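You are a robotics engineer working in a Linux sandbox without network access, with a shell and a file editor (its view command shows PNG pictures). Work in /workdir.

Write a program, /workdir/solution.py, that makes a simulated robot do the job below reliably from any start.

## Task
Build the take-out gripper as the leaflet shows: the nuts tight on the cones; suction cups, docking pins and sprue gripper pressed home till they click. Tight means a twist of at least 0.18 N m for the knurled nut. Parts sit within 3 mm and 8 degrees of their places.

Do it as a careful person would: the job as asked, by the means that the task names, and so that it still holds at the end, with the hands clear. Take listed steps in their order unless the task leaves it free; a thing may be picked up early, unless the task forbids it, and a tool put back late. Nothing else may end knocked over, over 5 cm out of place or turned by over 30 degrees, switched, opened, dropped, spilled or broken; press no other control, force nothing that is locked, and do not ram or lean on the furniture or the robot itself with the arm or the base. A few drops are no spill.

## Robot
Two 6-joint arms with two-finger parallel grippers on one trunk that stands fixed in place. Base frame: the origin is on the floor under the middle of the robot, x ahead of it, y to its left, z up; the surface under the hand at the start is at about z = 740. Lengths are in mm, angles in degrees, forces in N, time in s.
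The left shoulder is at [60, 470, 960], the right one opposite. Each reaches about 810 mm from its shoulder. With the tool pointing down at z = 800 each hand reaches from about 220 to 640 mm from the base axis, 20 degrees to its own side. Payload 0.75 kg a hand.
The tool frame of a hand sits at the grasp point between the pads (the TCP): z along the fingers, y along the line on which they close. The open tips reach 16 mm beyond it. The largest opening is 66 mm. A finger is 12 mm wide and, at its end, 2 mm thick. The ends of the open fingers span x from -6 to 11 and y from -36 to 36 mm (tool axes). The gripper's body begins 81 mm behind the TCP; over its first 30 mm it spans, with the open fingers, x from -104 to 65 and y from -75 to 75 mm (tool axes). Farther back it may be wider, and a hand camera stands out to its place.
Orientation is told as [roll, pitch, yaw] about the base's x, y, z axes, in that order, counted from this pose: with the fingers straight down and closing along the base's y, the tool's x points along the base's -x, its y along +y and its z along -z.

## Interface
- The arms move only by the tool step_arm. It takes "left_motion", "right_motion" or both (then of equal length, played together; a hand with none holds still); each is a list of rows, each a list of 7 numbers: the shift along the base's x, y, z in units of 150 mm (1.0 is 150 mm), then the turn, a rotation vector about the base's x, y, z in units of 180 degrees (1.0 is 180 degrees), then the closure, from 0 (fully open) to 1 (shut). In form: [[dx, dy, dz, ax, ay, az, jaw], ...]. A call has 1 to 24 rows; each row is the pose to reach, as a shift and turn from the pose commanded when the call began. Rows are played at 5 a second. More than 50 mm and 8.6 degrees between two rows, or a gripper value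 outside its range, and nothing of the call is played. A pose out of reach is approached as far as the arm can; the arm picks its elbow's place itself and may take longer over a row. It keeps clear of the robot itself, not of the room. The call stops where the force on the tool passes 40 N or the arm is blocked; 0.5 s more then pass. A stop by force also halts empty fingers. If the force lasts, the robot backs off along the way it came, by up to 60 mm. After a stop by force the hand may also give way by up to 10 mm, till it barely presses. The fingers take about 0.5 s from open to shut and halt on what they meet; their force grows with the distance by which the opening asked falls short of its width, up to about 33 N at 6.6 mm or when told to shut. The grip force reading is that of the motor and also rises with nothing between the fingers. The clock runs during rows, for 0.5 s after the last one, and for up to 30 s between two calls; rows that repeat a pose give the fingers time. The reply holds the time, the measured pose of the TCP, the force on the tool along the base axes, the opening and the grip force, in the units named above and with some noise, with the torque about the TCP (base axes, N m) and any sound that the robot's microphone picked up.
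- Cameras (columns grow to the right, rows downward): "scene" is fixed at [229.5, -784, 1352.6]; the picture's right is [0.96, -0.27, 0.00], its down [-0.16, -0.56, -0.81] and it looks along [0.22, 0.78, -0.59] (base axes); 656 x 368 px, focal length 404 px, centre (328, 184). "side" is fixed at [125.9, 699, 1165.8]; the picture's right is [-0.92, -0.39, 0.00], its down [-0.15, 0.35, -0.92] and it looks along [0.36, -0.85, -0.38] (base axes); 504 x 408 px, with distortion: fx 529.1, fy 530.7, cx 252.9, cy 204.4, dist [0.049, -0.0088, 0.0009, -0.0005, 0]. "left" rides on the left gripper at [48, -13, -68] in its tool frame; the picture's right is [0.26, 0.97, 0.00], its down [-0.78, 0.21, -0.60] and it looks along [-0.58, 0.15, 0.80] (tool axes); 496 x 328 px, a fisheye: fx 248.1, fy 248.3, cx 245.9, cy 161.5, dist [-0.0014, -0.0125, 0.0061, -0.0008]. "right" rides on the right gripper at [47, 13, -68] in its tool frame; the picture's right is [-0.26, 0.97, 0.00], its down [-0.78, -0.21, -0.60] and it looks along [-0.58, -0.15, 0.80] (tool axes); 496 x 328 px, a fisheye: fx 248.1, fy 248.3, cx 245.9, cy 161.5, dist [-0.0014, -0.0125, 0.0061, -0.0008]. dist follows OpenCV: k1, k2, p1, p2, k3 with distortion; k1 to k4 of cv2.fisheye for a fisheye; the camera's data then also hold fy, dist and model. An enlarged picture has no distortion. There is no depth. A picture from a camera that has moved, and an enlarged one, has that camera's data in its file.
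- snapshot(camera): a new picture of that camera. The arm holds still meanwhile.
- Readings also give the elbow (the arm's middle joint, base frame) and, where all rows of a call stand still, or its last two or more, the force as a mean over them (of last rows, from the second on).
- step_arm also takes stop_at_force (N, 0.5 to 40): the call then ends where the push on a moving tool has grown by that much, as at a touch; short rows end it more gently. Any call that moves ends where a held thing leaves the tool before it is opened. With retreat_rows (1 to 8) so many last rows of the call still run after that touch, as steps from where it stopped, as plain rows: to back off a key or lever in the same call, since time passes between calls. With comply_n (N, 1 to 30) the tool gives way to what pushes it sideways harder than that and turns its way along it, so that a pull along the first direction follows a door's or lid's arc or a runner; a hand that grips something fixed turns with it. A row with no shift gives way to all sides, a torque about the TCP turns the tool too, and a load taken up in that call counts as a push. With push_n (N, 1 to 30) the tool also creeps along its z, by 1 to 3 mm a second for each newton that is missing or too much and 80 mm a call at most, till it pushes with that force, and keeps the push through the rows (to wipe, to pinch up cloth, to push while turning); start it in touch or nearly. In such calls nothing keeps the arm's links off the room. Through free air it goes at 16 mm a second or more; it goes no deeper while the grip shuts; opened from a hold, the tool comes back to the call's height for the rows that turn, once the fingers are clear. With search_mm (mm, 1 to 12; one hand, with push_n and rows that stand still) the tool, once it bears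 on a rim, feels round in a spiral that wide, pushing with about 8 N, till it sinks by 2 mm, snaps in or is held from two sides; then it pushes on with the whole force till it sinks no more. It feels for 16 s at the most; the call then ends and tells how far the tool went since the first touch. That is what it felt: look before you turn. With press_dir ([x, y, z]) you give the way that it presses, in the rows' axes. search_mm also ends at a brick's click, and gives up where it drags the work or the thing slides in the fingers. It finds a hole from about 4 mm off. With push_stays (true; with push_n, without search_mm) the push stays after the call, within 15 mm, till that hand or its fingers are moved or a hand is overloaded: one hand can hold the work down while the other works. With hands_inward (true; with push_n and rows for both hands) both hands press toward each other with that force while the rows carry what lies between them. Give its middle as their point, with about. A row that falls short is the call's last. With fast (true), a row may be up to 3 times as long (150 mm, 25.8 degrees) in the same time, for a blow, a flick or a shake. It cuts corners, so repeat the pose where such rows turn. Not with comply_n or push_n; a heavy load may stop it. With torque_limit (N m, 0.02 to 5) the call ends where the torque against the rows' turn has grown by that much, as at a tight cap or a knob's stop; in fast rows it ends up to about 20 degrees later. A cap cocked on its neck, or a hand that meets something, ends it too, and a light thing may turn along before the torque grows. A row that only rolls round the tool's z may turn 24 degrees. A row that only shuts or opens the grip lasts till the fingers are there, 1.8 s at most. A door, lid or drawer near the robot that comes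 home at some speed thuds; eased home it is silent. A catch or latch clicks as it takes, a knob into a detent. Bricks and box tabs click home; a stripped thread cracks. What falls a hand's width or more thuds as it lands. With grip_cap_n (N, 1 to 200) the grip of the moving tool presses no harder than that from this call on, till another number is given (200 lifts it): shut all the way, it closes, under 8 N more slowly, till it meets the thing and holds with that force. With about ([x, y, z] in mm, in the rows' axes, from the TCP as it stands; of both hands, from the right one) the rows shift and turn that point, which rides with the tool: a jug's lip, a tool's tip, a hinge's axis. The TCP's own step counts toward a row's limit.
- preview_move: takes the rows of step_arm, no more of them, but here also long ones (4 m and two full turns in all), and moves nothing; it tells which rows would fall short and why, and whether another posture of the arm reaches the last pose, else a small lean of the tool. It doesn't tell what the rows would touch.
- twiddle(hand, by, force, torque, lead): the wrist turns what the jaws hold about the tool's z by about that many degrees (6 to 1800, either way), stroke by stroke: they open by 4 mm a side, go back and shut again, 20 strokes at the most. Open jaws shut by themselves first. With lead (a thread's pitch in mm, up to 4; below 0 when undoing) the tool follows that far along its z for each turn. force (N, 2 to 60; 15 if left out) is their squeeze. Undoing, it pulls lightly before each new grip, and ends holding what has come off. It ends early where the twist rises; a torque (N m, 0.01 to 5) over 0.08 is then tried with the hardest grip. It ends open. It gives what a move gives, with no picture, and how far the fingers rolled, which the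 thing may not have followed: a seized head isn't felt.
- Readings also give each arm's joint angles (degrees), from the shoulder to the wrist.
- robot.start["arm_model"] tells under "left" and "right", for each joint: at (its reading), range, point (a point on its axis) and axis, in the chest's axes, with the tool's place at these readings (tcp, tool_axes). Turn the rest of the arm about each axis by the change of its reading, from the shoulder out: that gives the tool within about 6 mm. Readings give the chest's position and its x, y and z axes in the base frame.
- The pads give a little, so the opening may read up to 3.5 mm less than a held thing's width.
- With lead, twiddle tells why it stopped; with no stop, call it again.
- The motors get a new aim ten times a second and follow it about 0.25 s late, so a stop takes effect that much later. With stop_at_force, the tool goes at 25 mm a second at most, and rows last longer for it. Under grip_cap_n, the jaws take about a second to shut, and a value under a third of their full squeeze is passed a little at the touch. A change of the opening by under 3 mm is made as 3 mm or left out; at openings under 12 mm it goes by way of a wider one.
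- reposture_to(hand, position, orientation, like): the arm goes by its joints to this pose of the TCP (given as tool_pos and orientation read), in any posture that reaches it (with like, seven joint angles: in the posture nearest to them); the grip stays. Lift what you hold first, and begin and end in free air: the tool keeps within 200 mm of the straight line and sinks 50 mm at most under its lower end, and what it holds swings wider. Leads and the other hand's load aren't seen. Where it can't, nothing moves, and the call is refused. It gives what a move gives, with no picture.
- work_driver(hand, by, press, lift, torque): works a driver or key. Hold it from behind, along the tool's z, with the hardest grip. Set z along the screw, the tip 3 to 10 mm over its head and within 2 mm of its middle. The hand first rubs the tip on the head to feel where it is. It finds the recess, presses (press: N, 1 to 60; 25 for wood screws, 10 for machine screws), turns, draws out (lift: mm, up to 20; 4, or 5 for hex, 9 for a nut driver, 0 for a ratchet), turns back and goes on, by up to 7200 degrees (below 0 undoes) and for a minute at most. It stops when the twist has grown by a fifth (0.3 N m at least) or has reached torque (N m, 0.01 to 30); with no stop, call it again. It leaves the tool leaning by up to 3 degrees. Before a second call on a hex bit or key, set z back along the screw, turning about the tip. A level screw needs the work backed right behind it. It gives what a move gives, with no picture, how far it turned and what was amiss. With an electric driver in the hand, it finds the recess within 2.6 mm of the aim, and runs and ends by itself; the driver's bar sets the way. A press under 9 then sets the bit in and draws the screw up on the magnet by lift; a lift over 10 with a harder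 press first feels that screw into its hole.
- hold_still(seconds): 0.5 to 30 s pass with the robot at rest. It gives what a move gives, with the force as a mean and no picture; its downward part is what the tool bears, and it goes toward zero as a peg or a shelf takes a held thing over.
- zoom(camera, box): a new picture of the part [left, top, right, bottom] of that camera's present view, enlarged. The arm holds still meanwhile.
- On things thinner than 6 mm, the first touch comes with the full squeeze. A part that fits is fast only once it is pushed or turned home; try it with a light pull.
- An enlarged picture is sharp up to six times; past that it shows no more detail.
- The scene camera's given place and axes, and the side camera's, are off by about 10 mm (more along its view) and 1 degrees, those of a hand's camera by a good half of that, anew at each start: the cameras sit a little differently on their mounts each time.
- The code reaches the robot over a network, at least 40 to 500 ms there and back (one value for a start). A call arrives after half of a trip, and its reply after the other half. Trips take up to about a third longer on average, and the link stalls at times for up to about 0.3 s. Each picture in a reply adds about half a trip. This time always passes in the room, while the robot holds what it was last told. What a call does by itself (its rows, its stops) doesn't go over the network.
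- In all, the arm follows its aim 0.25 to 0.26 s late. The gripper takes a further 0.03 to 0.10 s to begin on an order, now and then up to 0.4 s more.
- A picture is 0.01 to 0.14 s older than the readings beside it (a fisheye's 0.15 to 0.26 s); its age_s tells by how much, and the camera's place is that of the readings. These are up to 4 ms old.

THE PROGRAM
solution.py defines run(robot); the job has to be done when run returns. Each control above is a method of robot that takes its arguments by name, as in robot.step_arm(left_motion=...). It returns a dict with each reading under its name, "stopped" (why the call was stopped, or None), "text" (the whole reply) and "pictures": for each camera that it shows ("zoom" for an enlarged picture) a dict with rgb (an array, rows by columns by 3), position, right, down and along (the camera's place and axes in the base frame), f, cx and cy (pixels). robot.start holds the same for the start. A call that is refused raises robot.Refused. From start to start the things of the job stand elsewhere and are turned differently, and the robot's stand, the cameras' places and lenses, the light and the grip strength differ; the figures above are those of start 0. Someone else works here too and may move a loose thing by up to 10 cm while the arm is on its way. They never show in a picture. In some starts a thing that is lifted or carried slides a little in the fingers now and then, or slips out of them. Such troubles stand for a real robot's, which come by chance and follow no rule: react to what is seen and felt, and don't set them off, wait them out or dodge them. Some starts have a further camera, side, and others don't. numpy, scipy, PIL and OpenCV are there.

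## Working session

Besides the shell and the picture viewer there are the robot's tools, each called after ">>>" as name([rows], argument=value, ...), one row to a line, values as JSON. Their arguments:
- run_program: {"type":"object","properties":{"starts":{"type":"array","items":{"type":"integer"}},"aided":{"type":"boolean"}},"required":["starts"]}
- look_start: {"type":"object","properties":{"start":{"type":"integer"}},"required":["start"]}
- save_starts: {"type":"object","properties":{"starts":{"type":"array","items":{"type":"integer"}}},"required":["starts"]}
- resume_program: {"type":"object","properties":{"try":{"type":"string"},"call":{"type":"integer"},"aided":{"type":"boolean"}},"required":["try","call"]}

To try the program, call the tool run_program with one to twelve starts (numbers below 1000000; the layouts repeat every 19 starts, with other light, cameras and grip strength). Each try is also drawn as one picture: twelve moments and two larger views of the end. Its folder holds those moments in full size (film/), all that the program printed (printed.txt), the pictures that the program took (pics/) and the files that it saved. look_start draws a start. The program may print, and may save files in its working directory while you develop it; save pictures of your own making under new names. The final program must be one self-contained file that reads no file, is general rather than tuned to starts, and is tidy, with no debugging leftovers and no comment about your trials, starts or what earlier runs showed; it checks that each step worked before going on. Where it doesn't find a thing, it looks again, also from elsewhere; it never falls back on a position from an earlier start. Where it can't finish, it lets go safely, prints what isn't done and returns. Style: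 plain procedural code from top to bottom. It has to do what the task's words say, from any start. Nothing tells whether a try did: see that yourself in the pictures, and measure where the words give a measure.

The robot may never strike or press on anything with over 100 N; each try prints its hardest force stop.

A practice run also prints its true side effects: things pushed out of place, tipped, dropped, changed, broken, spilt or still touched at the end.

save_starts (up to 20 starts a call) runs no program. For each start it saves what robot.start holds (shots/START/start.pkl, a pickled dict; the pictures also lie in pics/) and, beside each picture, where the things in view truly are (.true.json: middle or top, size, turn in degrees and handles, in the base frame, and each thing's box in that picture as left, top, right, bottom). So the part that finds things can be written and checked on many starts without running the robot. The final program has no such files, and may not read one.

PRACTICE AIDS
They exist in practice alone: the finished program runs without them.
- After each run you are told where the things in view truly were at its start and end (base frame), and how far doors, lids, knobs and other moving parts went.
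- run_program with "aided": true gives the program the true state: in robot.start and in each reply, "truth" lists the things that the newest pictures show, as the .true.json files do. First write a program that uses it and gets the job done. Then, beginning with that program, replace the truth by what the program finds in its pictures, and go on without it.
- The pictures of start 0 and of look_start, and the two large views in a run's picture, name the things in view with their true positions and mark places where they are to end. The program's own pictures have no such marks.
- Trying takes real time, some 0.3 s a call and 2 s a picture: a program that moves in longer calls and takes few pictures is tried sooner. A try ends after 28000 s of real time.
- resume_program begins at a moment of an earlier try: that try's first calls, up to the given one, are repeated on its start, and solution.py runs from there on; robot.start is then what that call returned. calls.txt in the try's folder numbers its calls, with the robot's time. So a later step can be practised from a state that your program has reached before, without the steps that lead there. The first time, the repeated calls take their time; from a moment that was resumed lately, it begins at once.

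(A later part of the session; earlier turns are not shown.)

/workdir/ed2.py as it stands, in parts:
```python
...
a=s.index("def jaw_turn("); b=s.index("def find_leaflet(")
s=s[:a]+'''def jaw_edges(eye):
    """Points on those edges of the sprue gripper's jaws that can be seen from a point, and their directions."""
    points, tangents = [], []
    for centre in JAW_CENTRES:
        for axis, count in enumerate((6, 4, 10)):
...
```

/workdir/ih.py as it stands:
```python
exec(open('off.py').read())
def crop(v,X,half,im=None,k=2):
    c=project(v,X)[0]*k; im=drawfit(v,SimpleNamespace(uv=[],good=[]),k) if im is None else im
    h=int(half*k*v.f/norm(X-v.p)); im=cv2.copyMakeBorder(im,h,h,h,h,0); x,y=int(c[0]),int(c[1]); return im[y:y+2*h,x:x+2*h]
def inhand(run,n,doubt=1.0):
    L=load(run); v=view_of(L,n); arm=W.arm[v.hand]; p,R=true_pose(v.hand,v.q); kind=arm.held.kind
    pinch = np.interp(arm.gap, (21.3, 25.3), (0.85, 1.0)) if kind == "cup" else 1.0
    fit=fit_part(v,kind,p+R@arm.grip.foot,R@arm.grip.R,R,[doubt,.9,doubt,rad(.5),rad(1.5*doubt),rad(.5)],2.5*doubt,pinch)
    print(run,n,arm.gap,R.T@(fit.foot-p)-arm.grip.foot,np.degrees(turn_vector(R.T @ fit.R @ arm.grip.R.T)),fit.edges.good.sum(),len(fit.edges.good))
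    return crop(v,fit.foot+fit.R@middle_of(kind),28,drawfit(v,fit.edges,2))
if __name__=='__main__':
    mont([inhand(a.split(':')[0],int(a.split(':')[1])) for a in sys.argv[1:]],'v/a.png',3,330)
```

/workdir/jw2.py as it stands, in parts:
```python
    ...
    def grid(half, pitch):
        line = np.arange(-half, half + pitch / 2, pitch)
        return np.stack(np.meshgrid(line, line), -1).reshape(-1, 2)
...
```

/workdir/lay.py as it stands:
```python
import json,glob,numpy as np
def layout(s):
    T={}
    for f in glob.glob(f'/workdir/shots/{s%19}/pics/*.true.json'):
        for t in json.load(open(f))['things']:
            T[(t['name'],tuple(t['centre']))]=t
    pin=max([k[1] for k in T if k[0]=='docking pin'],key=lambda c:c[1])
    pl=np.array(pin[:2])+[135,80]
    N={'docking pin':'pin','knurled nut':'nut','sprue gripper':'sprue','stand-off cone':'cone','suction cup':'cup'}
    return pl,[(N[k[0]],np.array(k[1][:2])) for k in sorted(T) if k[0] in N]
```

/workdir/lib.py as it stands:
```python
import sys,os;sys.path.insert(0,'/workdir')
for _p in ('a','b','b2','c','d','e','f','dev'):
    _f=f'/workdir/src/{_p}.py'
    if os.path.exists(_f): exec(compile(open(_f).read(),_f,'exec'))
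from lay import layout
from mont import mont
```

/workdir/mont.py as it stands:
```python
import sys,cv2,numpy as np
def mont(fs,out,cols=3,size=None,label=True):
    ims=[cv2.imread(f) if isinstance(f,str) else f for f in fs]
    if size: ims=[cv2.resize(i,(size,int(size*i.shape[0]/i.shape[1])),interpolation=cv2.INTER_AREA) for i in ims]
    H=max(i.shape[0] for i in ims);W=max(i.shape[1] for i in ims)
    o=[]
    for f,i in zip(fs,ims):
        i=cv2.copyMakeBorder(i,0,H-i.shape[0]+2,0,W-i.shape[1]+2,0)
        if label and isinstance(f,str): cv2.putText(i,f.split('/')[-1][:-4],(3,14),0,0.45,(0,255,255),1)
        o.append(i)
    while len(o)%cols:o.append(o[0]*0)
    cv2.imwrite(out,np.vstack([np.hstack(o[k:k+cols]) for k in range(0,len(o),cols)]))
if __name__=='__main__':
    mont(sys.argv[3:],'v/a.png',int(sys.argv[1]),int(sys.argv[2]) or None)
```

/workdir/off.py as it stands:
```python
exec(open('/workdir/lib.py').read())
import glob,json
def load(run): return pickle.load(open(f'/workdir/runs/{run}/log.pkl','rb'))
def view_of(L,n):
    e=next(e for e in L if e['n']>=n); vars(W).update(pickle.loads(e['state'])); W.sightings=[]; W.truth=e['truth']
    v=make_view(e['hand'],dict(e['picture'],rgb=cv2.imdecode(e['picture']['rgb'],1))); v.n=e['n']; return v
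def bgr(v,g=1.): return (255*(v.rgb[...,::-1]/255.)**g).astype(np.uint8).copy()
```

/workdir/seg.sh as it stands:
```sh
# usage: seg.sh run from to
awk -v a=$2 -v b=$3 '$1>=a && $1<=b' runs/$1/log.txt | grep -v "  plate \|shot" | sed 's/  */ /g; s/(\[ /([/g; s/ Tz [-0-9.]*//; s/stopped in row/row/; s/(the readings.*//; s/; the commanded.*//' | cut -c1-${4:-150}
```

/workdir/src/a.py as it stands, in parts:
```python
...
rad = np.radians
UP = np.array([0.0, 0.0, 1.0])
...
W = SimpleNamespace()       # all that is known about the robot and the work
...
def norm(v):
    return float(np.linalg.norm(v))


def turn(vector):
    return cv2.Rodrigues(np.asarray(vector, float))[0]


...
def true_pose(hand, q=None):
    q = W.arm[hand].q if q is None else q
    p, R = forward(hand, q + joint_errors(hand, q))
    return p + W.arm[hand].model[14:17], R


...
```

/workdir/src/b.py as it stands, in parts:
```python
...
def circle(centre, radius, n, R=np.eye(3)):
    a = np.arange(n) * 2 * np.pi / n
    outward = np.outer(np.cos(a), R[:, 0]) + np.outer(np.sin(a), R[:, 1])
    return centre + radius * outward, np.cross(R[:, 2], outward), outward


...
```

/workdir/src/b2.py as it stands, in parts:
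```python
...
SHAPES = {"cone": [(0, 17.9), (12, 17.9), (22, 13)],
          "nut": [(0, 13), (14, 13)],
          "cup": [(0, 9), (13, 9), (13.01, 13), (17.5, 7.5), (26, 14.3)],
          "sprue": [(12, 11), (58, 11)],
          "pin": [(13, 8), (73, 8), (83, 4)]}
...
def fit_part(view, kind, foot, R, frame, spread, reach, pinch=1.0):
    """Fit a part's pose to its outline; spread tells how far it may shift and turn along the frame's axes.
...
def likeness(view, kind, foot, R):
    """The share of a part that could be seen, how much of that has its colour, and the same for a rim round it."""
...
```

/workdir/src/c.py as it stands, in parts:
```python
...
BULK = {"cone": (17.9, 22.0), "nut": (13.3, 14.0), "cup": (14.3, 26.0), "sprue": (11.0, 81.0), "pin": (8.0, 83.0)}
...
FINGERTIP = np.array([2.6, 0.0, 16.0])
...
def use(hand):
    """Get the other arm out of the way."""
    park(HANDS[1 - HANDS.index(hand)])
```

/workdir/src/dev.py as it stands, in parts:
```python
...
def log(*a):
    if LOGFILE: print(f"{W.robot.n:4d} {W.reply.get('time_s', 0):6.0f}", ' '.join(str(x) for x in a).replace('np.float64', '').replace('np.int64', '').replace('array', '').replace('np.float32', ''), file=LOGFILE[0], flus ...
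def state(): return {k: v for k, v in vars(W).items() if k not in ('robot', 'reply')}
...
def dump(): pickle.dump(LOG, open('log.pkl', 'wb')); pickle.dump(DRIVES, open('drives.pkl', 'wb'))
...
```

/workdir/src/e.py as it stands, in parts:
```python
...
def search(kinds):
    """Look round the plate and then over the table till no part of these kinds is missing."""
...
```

```bash
cd /workdir; ./seg.sh 014_start42 30 56 200; python3 - <<'EOF'
exec(open('ih.py').read().split("if __name__")[0])
L=load('014_start42'); ims=[]
for n in (44,47,59,61,78,96):
    v=view_of(L,n); im=bgr(v); T=[t for t in W.truth if 'sprue' in t['name']]; print(v.n,T); ims.append(im)
mont(ims,'v/a.png',3,330)
EOF
```

```text
 44 72 CHECKPOINT survey
 44 72 plan sprue [ 475.1 -296.7 740. ] [ 0. 0. -12.] right score -0.5 shift None z [ 0. 0. -1.] [ 0. 0. -12.]
 47 83 inspect sprue [ 475.1 -296.7 740. ] (([-0.9, 1.5, -0. ]), (0.57), 1.5, (1.0), (0.53), (0.0)) ('TRUE', [472.0, -292.0, 780.0], -98.0, 0)
 47 83 jaws -8.0 True
 55 93 down err [-1.5 0.9 0.2] F [ 0.5 0.4 -1.8] gap 33.8
 56 94 shut err [-1.1 1.6 0.3] F [0.8 1.5 0.5] gap 20.9
44 [{'name': 'sprue gripper', 'centre': [472.0, -292.0, 780.0], 'size': [22.0, 22.0, 81.0], 'yaw': -98.0, 'tilt': 0, 'foot_top_z': [740.0, 821.0]}]
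47 [{'name': 'sprue gripper', 'centre': [472.0, -292.0, 780.0], 'size': [22.0, 22.0, 81.0], 'yaw': -98.0, 'tilt': 0, 'foot_top_z': [740.0, 821.0]}]
59 [{'name': 'sprue gripper', 'centre': [473.0, -291.0, 787.0], 'size': [22.0, 22.0, 81.0], 'yaw': -95.0, 'tilt': 0, 'foot_top_z': [747.0, 828.0]}]
61 [{'name': 'sprue gripper', 'centre': [451.0, -58.0, 831.0], 'size': [22.0, 22.0, 81.0], 'yaw': -87.0, 'tilt': 4, 'foot_top_z': [789.0, 872.0]}]
78 [{'name': 'sprue gripper', 'centre': [459.0, -62.0, 873.0], 'size': [22.0, 22.0, 81.0], 'yaw': -87.0, 'tilt': 1, 'foot_top_z': [832.0, 914.0]}]
96 [{'name': 'sprue gripper', 'centre': [452.0, -60.0, 878.0], 'size': [22.0, 22.0, 81.0], 'yaw': -87.0, 'tilt': 0, 'foot_top_z': [837.0, 918.0]}]
```

View /workdir/v/a.png

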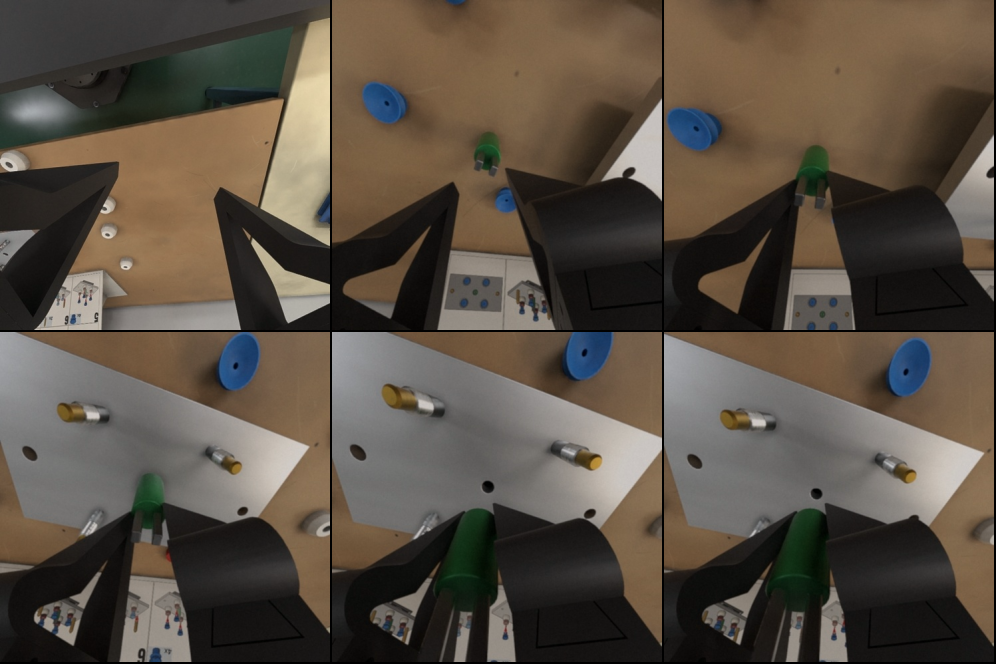

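```bash
cd /workdir; sed -n '55,61p' runs/014_start42/texts.txt | cut -c1-200; python3 - <<'EOF'
import glob,re
import numpy as np
for d in sorted(glob.glob('runs/01[1-4]*')):
    out=[]; prev=None; fresh=0
    for l in open(d+'/log.txt'):
        if 'shut err' in l: fresh=1
        if 'entering' in l: fresh=0
        m=re.search(r'inhand (\w+) \[(.*?)\] \(\(\[(.*?)\]\), \(\[(.*?)\]\), \((.*?)\)',l)
        if m and fresh:
            dd=[float(x) for x in m.group(3).split(',')]; t=[float(x) for x in m.group(4).split(',')]
            if np.linalg.norm(dd)>3.5 or float(m.group(5))<0.5: out.append('%s %s %s q%s'%(l.split()[0],m.group(1),dd,m.group(5)))
    if out: print(d[5:],' | '.join(out[:5]))
EOF
```

```text
55 t=92.6 step_arm {'right_motion': (2, [0.01, 0.007, 0.065, 0.002, -0.004, 0.002, 0.485])} stopped=None gap=65.9,33.8 | 
56 t=93.9 step_arm {'right_motion': (3, [0.0, 0.0, 0.0, 0.0, 0.0, 0.0, 1.0])} stopped=None gap=65.9,20.9 | 
57 t=95.1 step_arm {'right_motion': (3, [0.032, 0.015, 0.162, 0.002, -0.004, 0.001, 1.0])} stopped=None gap=65.9,20.9 | 
58 t=96.7 step_arm {'right_motion': (5, [-0.006, -0.0, 0.163, 0.0, 0.001, 0.001, 1.0])} stopped=None gap=65.9,20.5 | 
59 t=None zoom {'camera': 'right', 'box': [70.0, 0.0, 420.0, 250.0]} stopped=None gap=None,None | 0.94 times; it has an f, cx and cy of its own
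60 t=100.2 step_arm {'right_motion': (14, [-0.205, 1.542, 0.119, -0.005, 0.012, 0.048, 1.0])} stopped=None gap=65.9,20.5 | 
61 t=None zoom {'camera': 'right', 'box': [70.0, 0.0, 420.0, 250.0]} stopped=None gap=None,None | 0.94 times; it has an f, cx and cy of its own
011_start0 57 cone [2.1, 1.4, -3.3] q0.8 | 98 cone [1.9, 1.4, -4.5] q0.75 | 196 cone [1.6, 1.4, -3.0] q0.73 | 216 cone [2.7, 1.5, -3.3] q0.81 | 236 cone [2.6, 1.3, -2.9] q0.74
011_start1 55 cone [2.1, -0.4, -3.8] q0.87 | 75 cone [2.6, -0.4, -4.4] q0.85 | 140 cone [2.7, -0.5, -3.6] q0.87 | 159 cone [3.9, -0.5, -3.8] q0.81 | 178 cone [1.3, -0.5, -3.6] q0.78
011_start13 57 cone [1.2, 1.7, -3.2] q0.86 | 77 cone [2.1, 1.8, -5.1] q0.82 | 98 cone [1.2, 0.1, -4.1] q0.72 | 152 cone [0.7, 1.8, -3.5] q0.85 | 173 cone [3.5, 1.7, -3.8] q0.77
011_start6 58 cone [3.6, 0.1, -4.2] q0.76 | 81 cone [2.4, 0.0, -3.9] q0.86 | 163 cone [1.8, 0.1, -4.3] q0.8 | 208 cone [2.1, 0.1, -3.2] q0.76 | 232 cone [3.4, 0.0, -4.5] q0.77
012_start10 83 cone [-0.1, 0.1, 0.4] q0.44 | 83 cone [-0.1, 0.1, 0.4] q0.44
012_start7 124 cone [-1.1, -0.3, 3.7] q0.9
013_start14 56 cone [-0.2, 0.1, 0.2] q0.46
013_start15 58 cone [0.0, 0.1, 0.1] q0.47 | 58 cone [0.0, 0.1, 0.1] q0.45
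013_start16 800 sprue [-2.6, -1.2, 2.7] q0.85
013_start18 1333 pin [4.5, -0.9, -0.2] q0.85
013_start2 858 cup [-0.2, 0.1, 0.0] q0.15 | 858 cup [-3.1, 0.0, -2.3] q0.32 | 860 cup [-0.3, 0.1, -0.2] q0.15 | 860 cup [-2.4, 0.2, -1.8] q0.21
013_start3 151 cone [0.2, 0.4, 0.5] q0.49 | 151 cone [-0.8, 0.8, 7.0] q0.54 | 153 cone [1.1, 0.8, -1.1] q0.47 | 153 cone [2.3, 0.7, -3.2] q0.53 | 883 sprue [-3.6, -0.9, 1.3] q0.96
013_start5 1045 cup [1.6, 0.0, 1.3] q0.1 | 1045 cup [4.2, -0.1, 2.7] q0.32 | 1049 cup [-0.0, -0.0, -0.0] q0.0 | 1049 cup [3.0, 0.1, 2.8] q0.29 | 1376 cup [0.4, 0.0, 0.2] q0.05
013_start7 1142 sprue [3.2, -0.1, 4.3] q1.0 | 1326 cup [1.3, 0.1, 0.3] q0.17 | 1326 cup [-1.6, 0.1, 3.1] q0.28 | 1328 cup [0.2, -0.0, -0.5] q0.15 | 1328 cup [1.1, -0.0, 0.7] q0.25
014_start42 59 sprue [2.1, 1.7, 1.6] q0.4 | 59 sprue [0.7, 0.6, 9.2] q0.49 | 61 sprue [1.8, 0.8, 0.3] q0.24 | 61 sprue [3.9, 1.2, 4.3] q0.36
014_start44 212 cup [4.0, -0.1, -0.5] q0.86
```

```bash
cd /workdir; ./seg.sh 014_start46 205 270 150 | head -60
```

```text
 205 360 inhand cup [ 5.3 0. 26.2] (([-1.5, 1.3, -1. ]), ([-0.3, -3.3, 0. ]), (0.83), (52))
 207 364 inhand cup [ 3.8 1.3 25.2] (([0.1, -0.1, -0.2]), ([-0.1, -0.5, -0. ]), (0.84), (59))
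 211 371 aimed [ 2.7 -0.5 -0.4] [ 2.6 -0.5 10. ]
 212 372 entering 56.2 err [ 0.7 -0.6 3.3] F [ 0.9 0.8 -1.1] gap 25.7
 213 374 nudge 4 56.0 err [ 1.1 -0.1 0.1] F [4.2 4. 1.8] gap 25.7
 214 375 nudge 7 55.9 err [ 1.1 -0.2 -0. ] F [ 0.9 0.9 11.8] gap 25.7
 215 375 !! [] row 2 (right hand): it sank and bears again, or is held from two sides
 215 391 SEEK cup moved [ 4.7 4.9 -5.4] h 50.4 dt 16 row 2 (right hand): it sank and bears again, or is held from two sides
 216 393 push 5 56.4 err [ 1.5 -0.1 10.8] F [ 8.4 8.3 -0.5] gap 25.4
 217 394 push 9 54.2 err [-1.2 -2.1 8.5] F [-5.8 -6.1 -0.4] gap 25.4
 218 396 push 13 53.7 err [ 0. -1.4 8. ] F [-6. -6.9 4.9] gap 25.4
 219 398 push 17 53.4 err [ 0.5 -1.9 7.7] F [-2.4 -3.1 10.4] gap 25.4
 220 399 push 21 52.5 err [ 1.8 -2.2 6.8] F [-0.6 -2.8 13.2] gap 25.2
 226 406 lag after [0.15, -0.92, 1.17, 0.08, -0.52, 0.23]
 226 406 inhand cup [ 3.9 1.2 24.9] (([0.5, -0.8, -1.1]), ([0.3, 6.2, -0.1]), (0.42), (32))
 226 406 inhand cup [ 3.9 1.2 24.9] (([-1.6, -1.1, 5.1]), ([0. , 7.9, -0. ]), (0.35), (28))
 233 416 aimed [ 0.2 0.1 -0.3] [ 0.4 0.3 14.9]
 234 418 entering 53.1 err [-1. 1.3 0.2] F [0.2 0.1 2.7] gap 25.2
 235 419 push 5 46.2 err [-4.8 1. 0.5] F [-6. -4.9 6.9] gap 25.2
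 236 421 push 9 44.6 err [-4.4 2.6 -1.1] F [-5.3 -1.8 13. ] gap 25.2
 237 423 push 13 44.3 err [-4.8 3.4 -1.3] F [-5.5 -3.2 18.8] gap 25.2
 238 424 push 17 36.5 err [-3.3 7.7 -9.2] F [ 4.2 6.7 12.4] gap 23.5
 239 426 push 21 34.2 err [ -3.8 8.6 -11.5] F [10.8 13.2 14.5] gap 23.5
 244 432 inhand cup [ 3.9 1.2 24.9] (([-7.1, -1.7, -4.1]), ([0.1, -16.4, 0. ]), (0.4), (27))
 244 432 inhand cup [ 3.9 1.2 24.9] (([-8.4, -0.6, -8.7]), ([0. , -28.3, 0. ]), (0.4), (21))
 251 441 aimed [1.4 0. 0.3] [ 1.9 -0.6 16.8]
 252 443 entering 53.2 err [-0.6 -0.6 -0.3] F [-1.8 -1.1 1.5] gap 23.4
 253 445 push 5 44.4 err [-0.5 -0.8 -1.9] F [-1.7 -1.8 1.2] gap 23.4
 254 446 push 9 37.5 err [-0.4 -2.2 -8.8] F [-0.4 -1.9 7.8] gap 23.3
 255 448 push 13 33.2 err [ 2.5 -0.2 -13.1] F [ 4. 0.8 10.4] gap 23.1
 256 450 push 17 14.3 err [ -4.4 -1.5 -32. ] F [4.3 2.2 6.7] gap 9.4
 257 451 push 21 14.1 err [ -4.3 -1.5 -32.2] F [-5.2 -4.4 17.1] gap 9.4
 261 456 !! [] row 3 (right hand): the force on the tool passed its limit at 42 N 
 261 458 TROUBLE the right hand was stopped: row 3 (right hand): the force on the tool passed its limit at 42 N 
 262 459 LOST cup [492.6 -66.1 807.6] 9.4
 264 459 !! [] row 5 (right hand): the force on the tool passed its limit at 44 N 
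 264 462 TROUBLE the right hand was stopped: row 5 (right hand): the force on the tool passed its limit at 44 N 
 265 462 !! [] row 6 (right hand): the force on the tool passed its limit at 42 N 
 265 464 TROUBLE the right hand was stopped: row 6 (right hand): the force on the tool passed its limit at 42 N 
 266 464 !! [] row 5 (right hand): the force on the tool passed its limit at 41 N 
 266 465 TROUBLE the right hand was stopped: row 5 (right hand): the force on the tool passed its limit at 41 N 
 267 465 !! [] row 4 (right hand): the force on the tool passed its limit at 40 N 
```

```bash
cd /workdir; cat > fr.py <<'EOF'
exec(open('lib.py').read())
import glob
import matplotlib; matplotlib.use('Agg'); import matplotlib.pyplot as plt
D=pickle.load(open(f'runs/{sys.argv[1]}/drives.pkl','rb')); hand=sys.argv[2]
lo,hi=int(sys.argv[3]),int(sys.argv[4])
fig,ax=plt.subplots(5,1,figsize=(12,10),sharex=True)
for n,h,before,cmds,target,q,way,free,push,fr,rest,held in D:
    if h!=hand or not lo<=n<=hi or push: continue
    lag=np.degrees(cmds[-1]-q); sw=np.degrees(np.abs(q-before))
    for j in range(5):
        c='k' if way[j]==0 else 'r' if way[j]>0 else 'b'
        ax[j].plot(n,lag[j],('o' if sw[j]>4 else '.' if sw[j]>.1 else 'x') if free else '+',color=c,ms=7)
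        ax[j].plot([n-.5,n+.5],np.degrees([fr[j,0]+fr[j,1]]*2),'r',lw=.6); ax[j].plot([n-.5,n+.5],np.degrees([fr[j,0]-fr[j,1]]*2),'b',lw=.6)
for a in ax: a.grid()
plt.tight_layout(); plt.savefig('v/a.png',dpi=85)
EOF
python3 fr.py 014_start47 right 0 130
```

```text
Traceback (most recent call last):
  File "/workdir/fr.py", line 3, in <module>
    import matplotlib; matplotlib.use('Agg'); import matplotlib.pyplot as plt
    ^^^^^^^^^^^^^^^^^
ModuleNotFoundError: No module named 'matplotlib'
```

View /workdir/v/a.png

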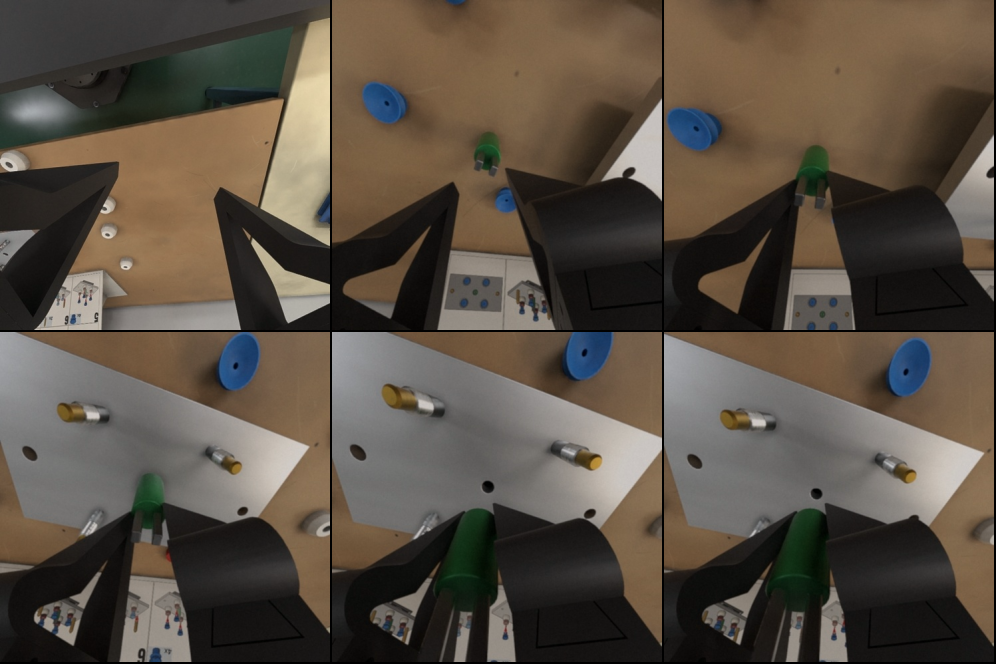

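```bash
cd /workdir; cat > fr.py <<'EOF'
exec(open('lib.py').read())
D=pickle.load(open(f'runs/{sys.argv[1]}/drives.pkl','rb')); hand=sys.argv[2]
lo,hi=int(sys.argv[3]),int(sys.argv[4])
H=200; im=np.full((4*H,1100,3),255,np.uint8); J=[0,1,2,4]; S=[110,45,55,90]
def P(n,k,v): return int(20+(n-lo)/(hi-lo)*1060),int(k*H+H/2-v*S[k])
for k in range(4):
    for v in np.arange(-2,2.1,.5):
        if abs(v*S[k])<H/2: cv2.line(im,P(lo,k,v),P(hi,k,v),(150,150,150) if v==0 else (225,225,225))
for n in range(lo,hi,10): cv2.putText(im,str(n),(P(n,0,0)[0],795),0,.35,(0,0,0))
for n,h,before,cmds,target,q,way,free,push,fr,rest,held in D:
    if h!=hand or not lo<=n<=hi or push: continue
    lag=np.degrees(cmds[-1]-q); sw=np.degrees(np.abs(q-before))
    for k,j in enumerate(J):
        c=(0,0,0) if way[j]==0 else (0,0,255) if way[j]>0 else (255,0,0)
        if not free: cv2.drawMarker(im,P(n,k,lag[j]),c,cv2.MARKER_CROSS,7)
        elif sw[j]<.1: cv2.drawMarker(im,P(n,k,lag[j]),c,cv2.MARKER_TILTED_CROSS,6)
        else: cv2.circle(im,P(n,k,lag[j]),4 if sw[j]>4 else 2,c,-1 if rest else 1)
        for s,c in ((1,(150,150,255)),(-1,(255,150,150))): cv2.line(im,P(n-.5,k,np.degrees(fr[j,0]+s*fr[j,1])),P(n+.5,k,np.degrees(fr[j,0]+s*fr[j,1])),c)
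cv2.imwrite('v/a.png',im)
EOF
python3 fr.py 014_start47 right 0 145
```

```text
(no output)
```

View /workdir/v/a.png

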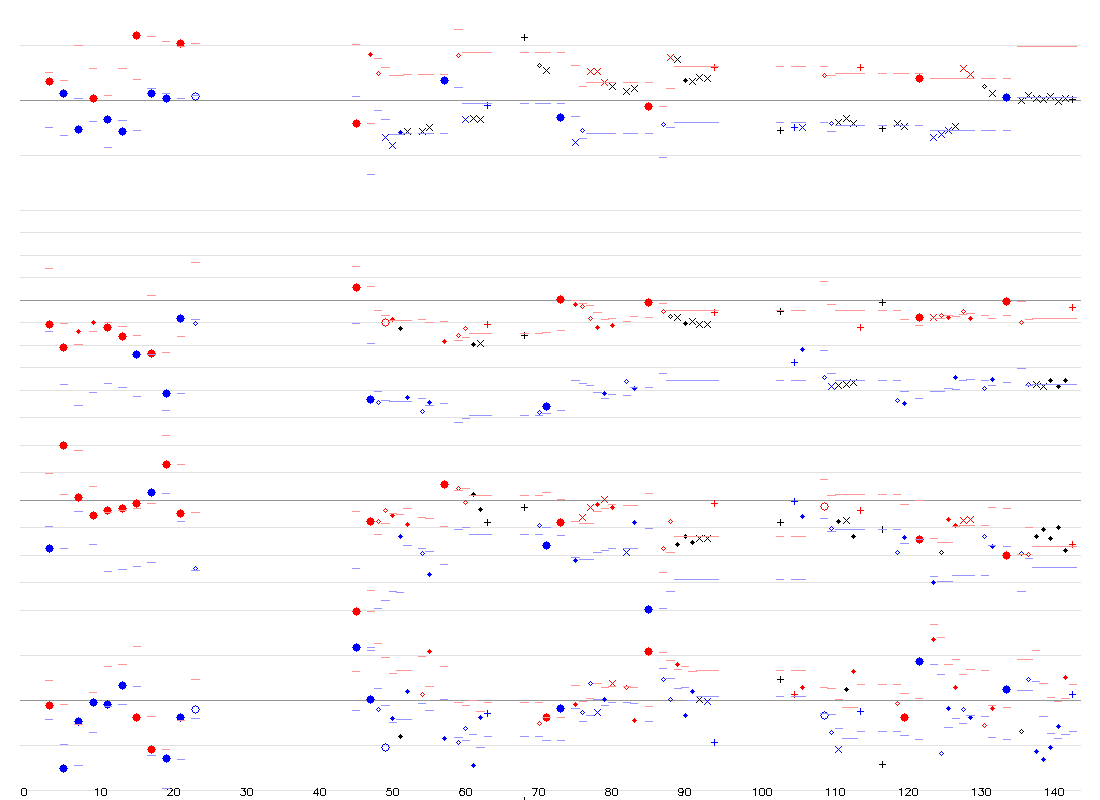

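```bash
cd /workdir; cat > ih2.py <<'EOF'
exec(open('ih.py').read().split("if __name__")[0])
import re
def held_part(view, doubt):
    arm = W.arm[view.hand]
    kind, (p, R) = arm.held.kind, true_pose(view.hand, view.q)
    pinch = np.interp(arm.gap, (21.3, 25.3), (0.85, 1.0)) if kind == "cup" else 1.0
    pads = p + R @ (FINGERTIP - 5 * UP)
    def attempt(drop, tilt, slid):
        swing = turn(tilt * R[:, 1])
        foot, axes = pads + swing @ (p + R @ arm.grip.foot - pads) - drop * UP, swing @ R @ arm.grip.R
        spread = [slid, 0.9, slid, rad(0.5), rad((3.0 if kind == "cup" else 1.5) * slid), rad(0.5)]
        fit = fit_part(view, kind, foot, axes, R, spread, 2.5 * slid, pinch)
        if fit is None: return 0.0, None
        like = likeness(view, kind, fit.foot, fit.R)
        fit.info=(drop,int(np.degrees(tilt)),slid,round(fit.edges.good.mean(),2),len(fit.edges.good),round(like.inside,2),round(like.rim,2))
        return fit.edges.good.sum() / max(len(fit.edges.good), 30) - like.rim, fit
    out=[attempt(0,0,doubt)]
    out+=[attempt(d,0,3.0) for d in range(-18,int(BULK[kind][1]*0.5)+1,6)]
    out+=[attempt(d,rad(t),3.0) for d in (0,-6) for t in (-60,-45,-30,-15,15,30,45,60)]
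    return out
def job(d):
    L=load(d); lines=open(f'runs/{d}/log.txt').read().split('\n'); done=set(); res=[]
    for l in lines:
        m=re.match(r'\s*(\d+)\s+\d+\s+inhand (\w+)',l)
        if not m or m.group(1) in done: continue
        done.add(m.group(1)); v=view_of(L,int(m.group(1))); out=held_part(v,1.5)
        k=max(range(1,len(out)),key=lambda k:out[k][0]); a,b=out[0],out[k]
        T=[t for t in W.truth if m.group(2) in t['name']]
        def err(fit):
            if fit is None or not T: return None
            c=fit.foot+fit.R[:,2]*BULK[fit.kind][1]/2; t=min(T,key=lambda t:norm(t['centre']-c)); return round(t['centre'][2]-c[2],1), round(t['tilt']-np.degrees(np.arccos(fit.R[2,2])))
        res.append((d,int(m.group(1)),m.group(2),round(a[0],2),a[1] and a[1].info,err(a[1]),round(b[0],2),b[1] and b[1].info,err(b[1])))
    return res
if __name__=='__main__':
    from multiprocessing import Pool
    with Pool(2) as P: R=sum(P.map(job,['014_start42','014_start46','014_start44','013_start2','013_start5','013_start7','013_start18','013_start3']),[])
    pickle.dump(R,open('ih2.pkl','wb'))
    for kind in SHAPES:
        r=[x for x in R if x[2]==kind]; print(kind,len(r),np.percentile([x[3] for x in r],[10,25,50,90]).round(2).tolist())
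    for x in R:
        if x[6]>x[3]+0.1 or x[3]<0.5: print(str(x).replace('np.float64','').replace('np.float32','').replace('(','').replace(')','').replace(',','').replace("'",''))
EOF
time OMP_NUM_THREADS=1 python3 ih2.py | cut -c1-170 | head -70
```

```text
multiprocessing.pool.RemoteTraceback: 
"""
Traceback (most recent call last):
  File "/workdir/ih2.py", line 26, in job
    done.add(m.group(1)); v=view_of(L,int(m.group(1))); out=held_part(v,1.5)
                                                            ~~~~~~~~~^^^^^^^
  File "/workdir/ih2.py", line 5, in held_part
    kind, (p, R) = arm.held.kind, true_pose(view.hand, view.q)
                   ^^^^^^^^^^^^^
AttributeError: 'NoneType' object has no attribute 'kind'
"""

The above exception was the direct cause of the following exception:

Traceback (most recent call last):
  File "/workdir/ih2.py", line 36, in <module>
    with Pool(2) as P: R=sum(P.map(job,['014_start42','014_start46','014_start44','013_start2','013_start5','013_start7','013_start18','013_start3']),[])
                             ~~~~~^^^^^^^^^^^^^^^^^^^^^^^^^^^^^^^^^^^^^^^^^^^^^^^^^^^^^^^^^^^^^^^^^^^^^^^^^^^^^^^^^^^^^^^^^^^^^^^^^^^^^^^^^^^^^^^^^^^
AttributeError: 'NoneType' object has no attribute 'kind'

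real	2m2.176s
user	3m53.635s
sys	0m1.097s
```

```bash
cd /workdir; python3 - <<'EOF'
s=open('ih2.py').read()
s=s.replace("v=view_of(L,int(m.group(1)))","v=view_of(L,max(e['n'] for e in L if e['n']<=int(m.group(1))))")
s=s.replace("['014_start42','014_start46','014_start44','013_start2','013_start5','013_start7','013_start18','013_start3']),[])","['014_start42','014_start46','013_start2','013_start5','013_start7','013_start18'],1),[])")
open('ih2.py','w').write(s)
EOF
time OMP_NUM_THREADS=1 python3 ih2.py | cut -c1-170 | head -80
```

```text
cone 33 [-0.02, 0.17, 0.32, 0.83]
nut 33 [0.77, 0.81, 0.84, 0.91]
cup 157 [-0.38, -0.3, -0.05, 0.85]
sprue 34 [-0.1, -0.06, 0.03, 0.85]
pin 4 [0.72, 0.73, 0.76, 0.79]
014_start42 59 sprue 0.15 0 0 1.5 0.31 64 0.31 0.17 -32.6 -1 0.85 24 0 3.0 0.85 93 0.64 0.0 3.7 -1
014_start42 61 sprue 0.06 0 0 1.5 0.28 61 0.36 0.22 -30.8 2 0.73 36 0 3.0 0.74 90 0.77 0.02 4.8 1
014_start42 78 sprue -0.01 0 0 1.5 0.44 64 0.86 0.44 20.3 1 0.91 -18 0 3.0 0.93 55 0.89 0.02 0.7 1
014_start42 96 sprue -0.06 0 0 1.5 0.37 68 0.83 0.43 22.8 0 0.88 -18 0 3.0 0.92 61 0.9 0.04 1.3 0
014_start42 114 sprue -0.11 0 0 1.5 0.33 67 0.84 0.44 22.8 0 0.91 -18 0 3.0 0.94 64 0.87 0.02 0.7 0
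014_start42 133 sprue -0.06 0 0 1.5 0.41 63 0.87 0.47 21.4 1 0.91 -18 0 3.0 0.93 57 0.9 0.02 1.4 1
014_start42 151 sprue 0.01 0 0 1.5 0.46 67 0.86 0.45 21.1 1 0.89 -18 0 3.0 0.9 61 0.87 0.02 1.1 1
014_start42 170 sprue -0.05 0 0 1.5 0.39 72 0.85 0.44 22.0 0 0.82 -18 0 3.0 0.86 65 0.89 0.04 0.7 0
014_start42 190 sprue -0.06 0 0 1.5 0.37 68 0.83 0.43 22.6 1 0.89 -18 0 3.0 0.92 61 0.87 0.03 1.3 0
014_start42 208 sprue -0.06 0 0 1.5 0.37 70 0.84 0.43 22.6 1 0.92 -18 0 3.0 0.95 60 0.87 0.03 1.1 1
014_start42 226 sprue -0.11 0 0 1.5 0.31 67 0.81 0.42 23.7 0 0.86 -18 0 3.0 0.88 59 0.87 0.02 0.9 0
014_start42 244 sprue -0.05 0 0 1.5 0.38 65 0.85 0.44 21.0 1 0.93 -18 0 3.0 0.95 59 0.9 0.02 1.3 1
014_start42 264 sprue -0.07 0 0 1.5 0.36 66 0.83 0.43 22.6 0 0.89 -18 0 3.0 0.92 60 0.89 0.03 1.2 0
014_start42 279 sprue -0.13 0 0 1.5 0.3 66 0.82 0.43 23.5 0 0.9 -18 0 3.0 0.91 58 0.89 0.01 1.5 0
014_start42 299 sprue 0.05 0 0 1.5 0.5 68 0.87 0.45 21.4 0 0.86 -18 0 3.0 0.9 63 0.87 0.04 1.4 0
014_start42 312 sprue -0.05 0 0 1.5 0.38 69 0.84 0.43 21.7 0 0.91 -18 0 3.0 0.93 59 0.89 0.03 0.7 0
014_start42 331 sprue -0.14 0 0 1.5 0.3 64 0.81 0.44 24.5 0 0.88 -18 0 3.0 0.89 57 0.89 0.01 0.6 -1
014_start42 344 sprue -0.09 0 0 1.5 0.33 70 0.81 0.42 24.3 0 0.92 -18 0 3.0 0.95 60 0.88 0.03 1.0 0
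014_start42 360 sprue -0.07 0 0 1.5 0.35 68 0.82 0.42 23.0 0 0.94 -18 0 3.0 0.95 59 0.88 0.01 1.2 0
014_start42 375 sprue -0.07 0 0 1.5 0.38 64 0.82 0.45 23.0 0 0.88 -18 0 3.0 0.9 58 0.89 0.02 1.3 1
014_start46 226 cup 0.43 0 0 1.5 0.45 73 0.74 0.03 5.1 34 0.7 -6 14 3.0 0.73 86 0.88 0.03 1.5 1
014_start46 244 cup -0.32 0 0 1.5 0.2 61 0.76 0.51 16.3 84 0.39 -12 0 3.0 0.51 69 0.88 0.12 -1.1 85
013_start2 57 cone -0.04 0 0 1.5 0.59 117 0.94 0.63 -0.7 1 -0.02 0 0 3.0 0.61 117 0.94 0.63 -0.6 1
013_start2 83 cone -0.12 0 0 1.5 0.59 118 0.91 0.71 -0.3 1 -0.11 0 14 3.0 0.6 118 0.91 0.71 -0.2 1
013_start2 108 cone 0.14 0 0 1.5 0.72 114 0.91 0.58 -0.0 1 0.15 0 -14 3.0 0.74 114 0.91 0.58 -0.0 1
013_start2 129 cone 0.16 0 0 1.5 0.71 114 0.94 0.55 -0.9 1 0.21 -6 14 3.0 0.76 113 0.94 0.55 -0.9 1
013_start2 153 nut 0.74 0 0 1.5 0.77 62 0.94 0.04 0.2 0 0.86 0 0 3.0 0.89 63 0.93 0.02 -0.2 -3
013_start2 858 cup 0.08 0 0 1.5 0.28 76 0.59 0.2 1.1 86 0.22 0 -29 3.0 0.26 54 0.62 0.04 1.4 53
013_start2 860 cup -0.16 0 0 1.5 0.14 73 0.57 0.29 0.2 83 0.28 0 -59 3.0 0.33 42 0.66 0.06 -0.4 32
013_start2 877 cup -0.16 0 0 1.5 0.16 79 0.61 0.32 1.7 89 0.21 -6 29 3.0 0.46 80 0.52 0.25 -3.3 45
013_start2 890 cup -0.1 0 0 1.5 0.21 80 0.64 0.31 3.0 89 0.15 -6 29 3.0 0.41 79 0.52 0.26 -3.5 45
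013_start2 908 cup -0.11 0 0 1.5 0.21 81 0.65 0.32 4.2 87 0.2 0 -59 3.0 0.32 47 0.69 0.11 1.8 29
013_start2 926 cup -0.13 0 0 1.5 0.19 77 0.69 0.33 7.2 85 0.17 -6 59 3.0 0.42 85 0.53 0.26 -2.0 43
013_start2 939 cup -0.16 0 0 1.5 0.18 79 0.69 0.34 7.3 88 0.13 -6 59 3.0 0.4 86 0.52 0.27 -2.6 44
013_start2 959 cup -0.14 0 0 1.5 0.16 77 0.69 0.29 7.9 90 0.17 0 -59 3.0 0.31 48 0.7 0.14 2.0 29
013_start2 974 cup -0.13 0 0 1.5 0.19 81 0.7 0.31 7.6 89 0.17 -6 59 3.0 0.43 87 0.5 0.25 -3.3 40
013_start2 990 cup -0.15 0 0 1.5 0.17 81 0.7 0.32 7.9 89 0.14 0 -59 3.0 0.27 48 0.69 0.13 2.3 33
013_start2 1004 cup -0.15 0 0 1.5 0.17 81 0.7 0.32 8.5 87 0.1 -6 -59 3.0 0.24 42 0.71 0.14 -3.4 23
013_start2 1019 cup -0.15 0 0 1.5 0.16 73 0.7 0.31 12.0 89 0.19 -6 59 3.0 0.45 88 0.5 0.27 -3.5 46
013_start2 1037 cup -0.07 0 0 1.5 0.26 77 0.7 0.33 10.5 85 0.04 -6 -59 3.0 0.27 41 0.69 0.23 -2.3 31
013_start2 1057 cup -0.09 0 0 1.5 0.24 76 0.71 0.32 11.2 86 0.08 -6 59 3.0 0.39 88 0.54 0.31 -2.2 47
013_start2 1075 cup -0.12 0 0 1.5 0.23 77 0.7 0.35 10.7 82 0.08 -6 -59 3.0 0.28 43 0.7 0.2 -2.0 34
013_start2 1093 cup -0.13 0 0 1.5 0.21 75 0.7 0.35 11.8 82 0.06 -6 -59 3.0 0.26 43 0.7 0.2 -0.9 36
013_start2 1111 cup -0.17 0 0 1.5 0.19 81 0.73 0.36 12.1 88 0.05 -6 -59 3.0 0.26 42 0.7 0.21 -0.6 36
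013_start2 1129 cup -0.12 0 0 1.5 0.23 79 0.73 0.35 12.2 87 0.01 0 -59 3.0 0.33 43 0.78 0.31 9.4 27
013_start2 1143 cup -0.17 0 0 1.5 0.17 77 0.73 0.34 11.8 87 0.01 0 59 3.0 0.29 86 0.67 0.28 11.7 27
013_start2 1158 cup -0.1 0 0 1.5 0.25 81 0.74 0.35 11.6 87 0.05 -6 -59 3.0 0.24 42 0.7 0.19 -1.4 34
013_start2 1176 cup -0.12 0 0 1.5 0.24 84 0.74 0.36 12.1 87 0.11 0 -59 3.0 0.43 44 0.79 0.32 10.8 32
013_start2 1194 cup -0.1 0 0 1.5 0.23 81 0.75 0.33 12.1 91 0.01 -6 29 3.0 0.36 91 0.58 0.35 0.9 52
013_start2 1208 cup -0.11 0 0 1.5 0.25 81 0.75 0.36 12.7 86 0.03 0 -45 3.0 0.37 49 0.8 0.34 12.9 54
013_start2 1225 cup -0.06 0 0 1.5 0.29 73 0.7 0.34 13.3 83 0.03 0 -59 3.0 0.36 42 0.78 0.32 10.2 28
013_start2 1243 cup -0.11 0 0 1.5 0.25 77 0.71 0.36 12.5 82 0.02 0 14 3.0 0.37 79 0.72 0.35 13.6 83
013_start2 1258 cup -0.14 0 0 1.5 0.22 74 0.71 0.35 14.0 85 0.0 0 0 3.0 0.35 74 0.7 0.35 13.6 82
013_start2 1273 cup -0.17 0 0 1.5 0.19 78 0.73 0.36 12.6 84 0.0 0 -59 3.0 0.33 42 0.77 0.33 10.1 30
013_start2 1289 cup -0.01 0 0 1.5 0.32 74 0.71 0.34 12.8 85 0.02 0 -45 3.0 0.32 40 0.77 0.3 10.2 42
013_start2 1305 cup -0.05 0 0 1.5 0.3 73 0.72 0.35 12.6 82 0.01 -6 59 3.0 0.31 81 0.7 0.3 9.9 13
013_start2 1322 cup -0.06 0 0 1.5 0.29 72 0.71 0.35 13.4 83 0.04 -6 -45 3.0 0.35 40 0.77 0.31 10.8 43
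013_start2 1335 cup -0.11 0 0 1.5 0.25 75 0.72 0.36 12.9 83 -0.01 0 -45 3.0 0.33 54 0.83 0.34 13.5 52
013_start2 1351 cup -0.18 0 0 1.5 0.22 69 0.75 0.4 16.8 95 0.01 0 29 3.0 0.44 87 0.72 0.42 11.4 55
013_start2 1369 cup -0.15 0 0 1.5 0.25 67 0.74 0.4 17.2 97 0.05 0 -29 3.0 0.48 46 0.8 0.43 13.9 60
013_start5 56 cone 0.31 0 0 1.5 0.82 119 0.87 0.52 -0.1 0 0.31 0 14 3.0 0.83 118 0.86 0.52 -0.0 0
013_start5 82 cone 0.17 0 0 1.5 0.75 109 0.92 0.58 0.7 1 0.22 -6 14 3.0 0.8 110 0.92 0.58 0.7 0
013_start5 111 cone 0.09 0 0 1.5 0.66 116 0.95 0.58 -0.9 0 0.1 0 14 3.0 0.67 116 0.95 0.58 -1.0 -1
013_start5 138 cone 0.28 0 0 1.5 0.76 119 0.96 0.47 -0.1 1 0.3 -6 0 3.0 0.77 119 0.95 0.47 -0.1 1
013_start5 150 cone 0.3 0 0 1.5 0.76 119 0.95 0.45 0.6 1 0.3 -6 0 3.0 0.76 119 0.95 0.45 0.6 1
013_start5 930 cup 0.71 0 0 1.5 0.72 76 0.79 0.02 2.5 0 0.85 6 0 3.0 0.87 78 0.8 0.02 3.0 0
013_start5 1045 cup 0.2 0 0 1.5 0.2 44 0.58 0.01 2.9 91 0.27 12 0 3.0 0.35 60 0.66 0.08 12.2 91
013_start5 1049 cup 0.23 0 0 1.5 0.26 42 0.58 0.04 1.5 86 0.29 0 -14 3.0 0.3 54 0.6 0.01 3.4 74
013_start5 1067 cup 0.2 0 0 1.5 0.25 59 0.66 0.06 3.1 89 0.24 6 0 3.0 0.37 59 0.72 0.13 8.9 90
013_start5 1085 cup 0.21 0 0 1.5 0.27 55 0.66 0.06 2.9 86 0.29 -6 0 3.0 0.35 54 0.66 0.06 3.1 89
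013_start5 1103 cup 0.19 0 0 1.5 0.25 56 0.66 0.06 2.7 85 0.24 6 0 3.0 0.38 56 0.72 0.13 8.4 88
013_start5 1121 cup 0.22 0 0 1.5 0.29 59 0.66 0.07 3.6 89 0.26 0 0 3.0 0.35 52 0.69 0.09 6.7 86
013_start5 1137 cup 0.2 0 0 1.5 0.25 55 0.66 0.05 2.8 87 0.25 0 14 3.0 0.32 47 0.67 0.07 4.9 78
013_start5 1153 cup 0.23 0 0 1.5 0.29 56 0.66 0.05 3.1 88 0.26 0 0 3.0 0.34 56 0.68 0.08 6.0 88
013_start5 1171 cup 0.2 0 0 1.5 0.25 56 0.65 0.05 2.2 87 0.28 0 0 3.0 0.36 58 0.68 0.08 5.0 88
real	2m5.837s
user	3m41.030s
sys	0m0.764s
```

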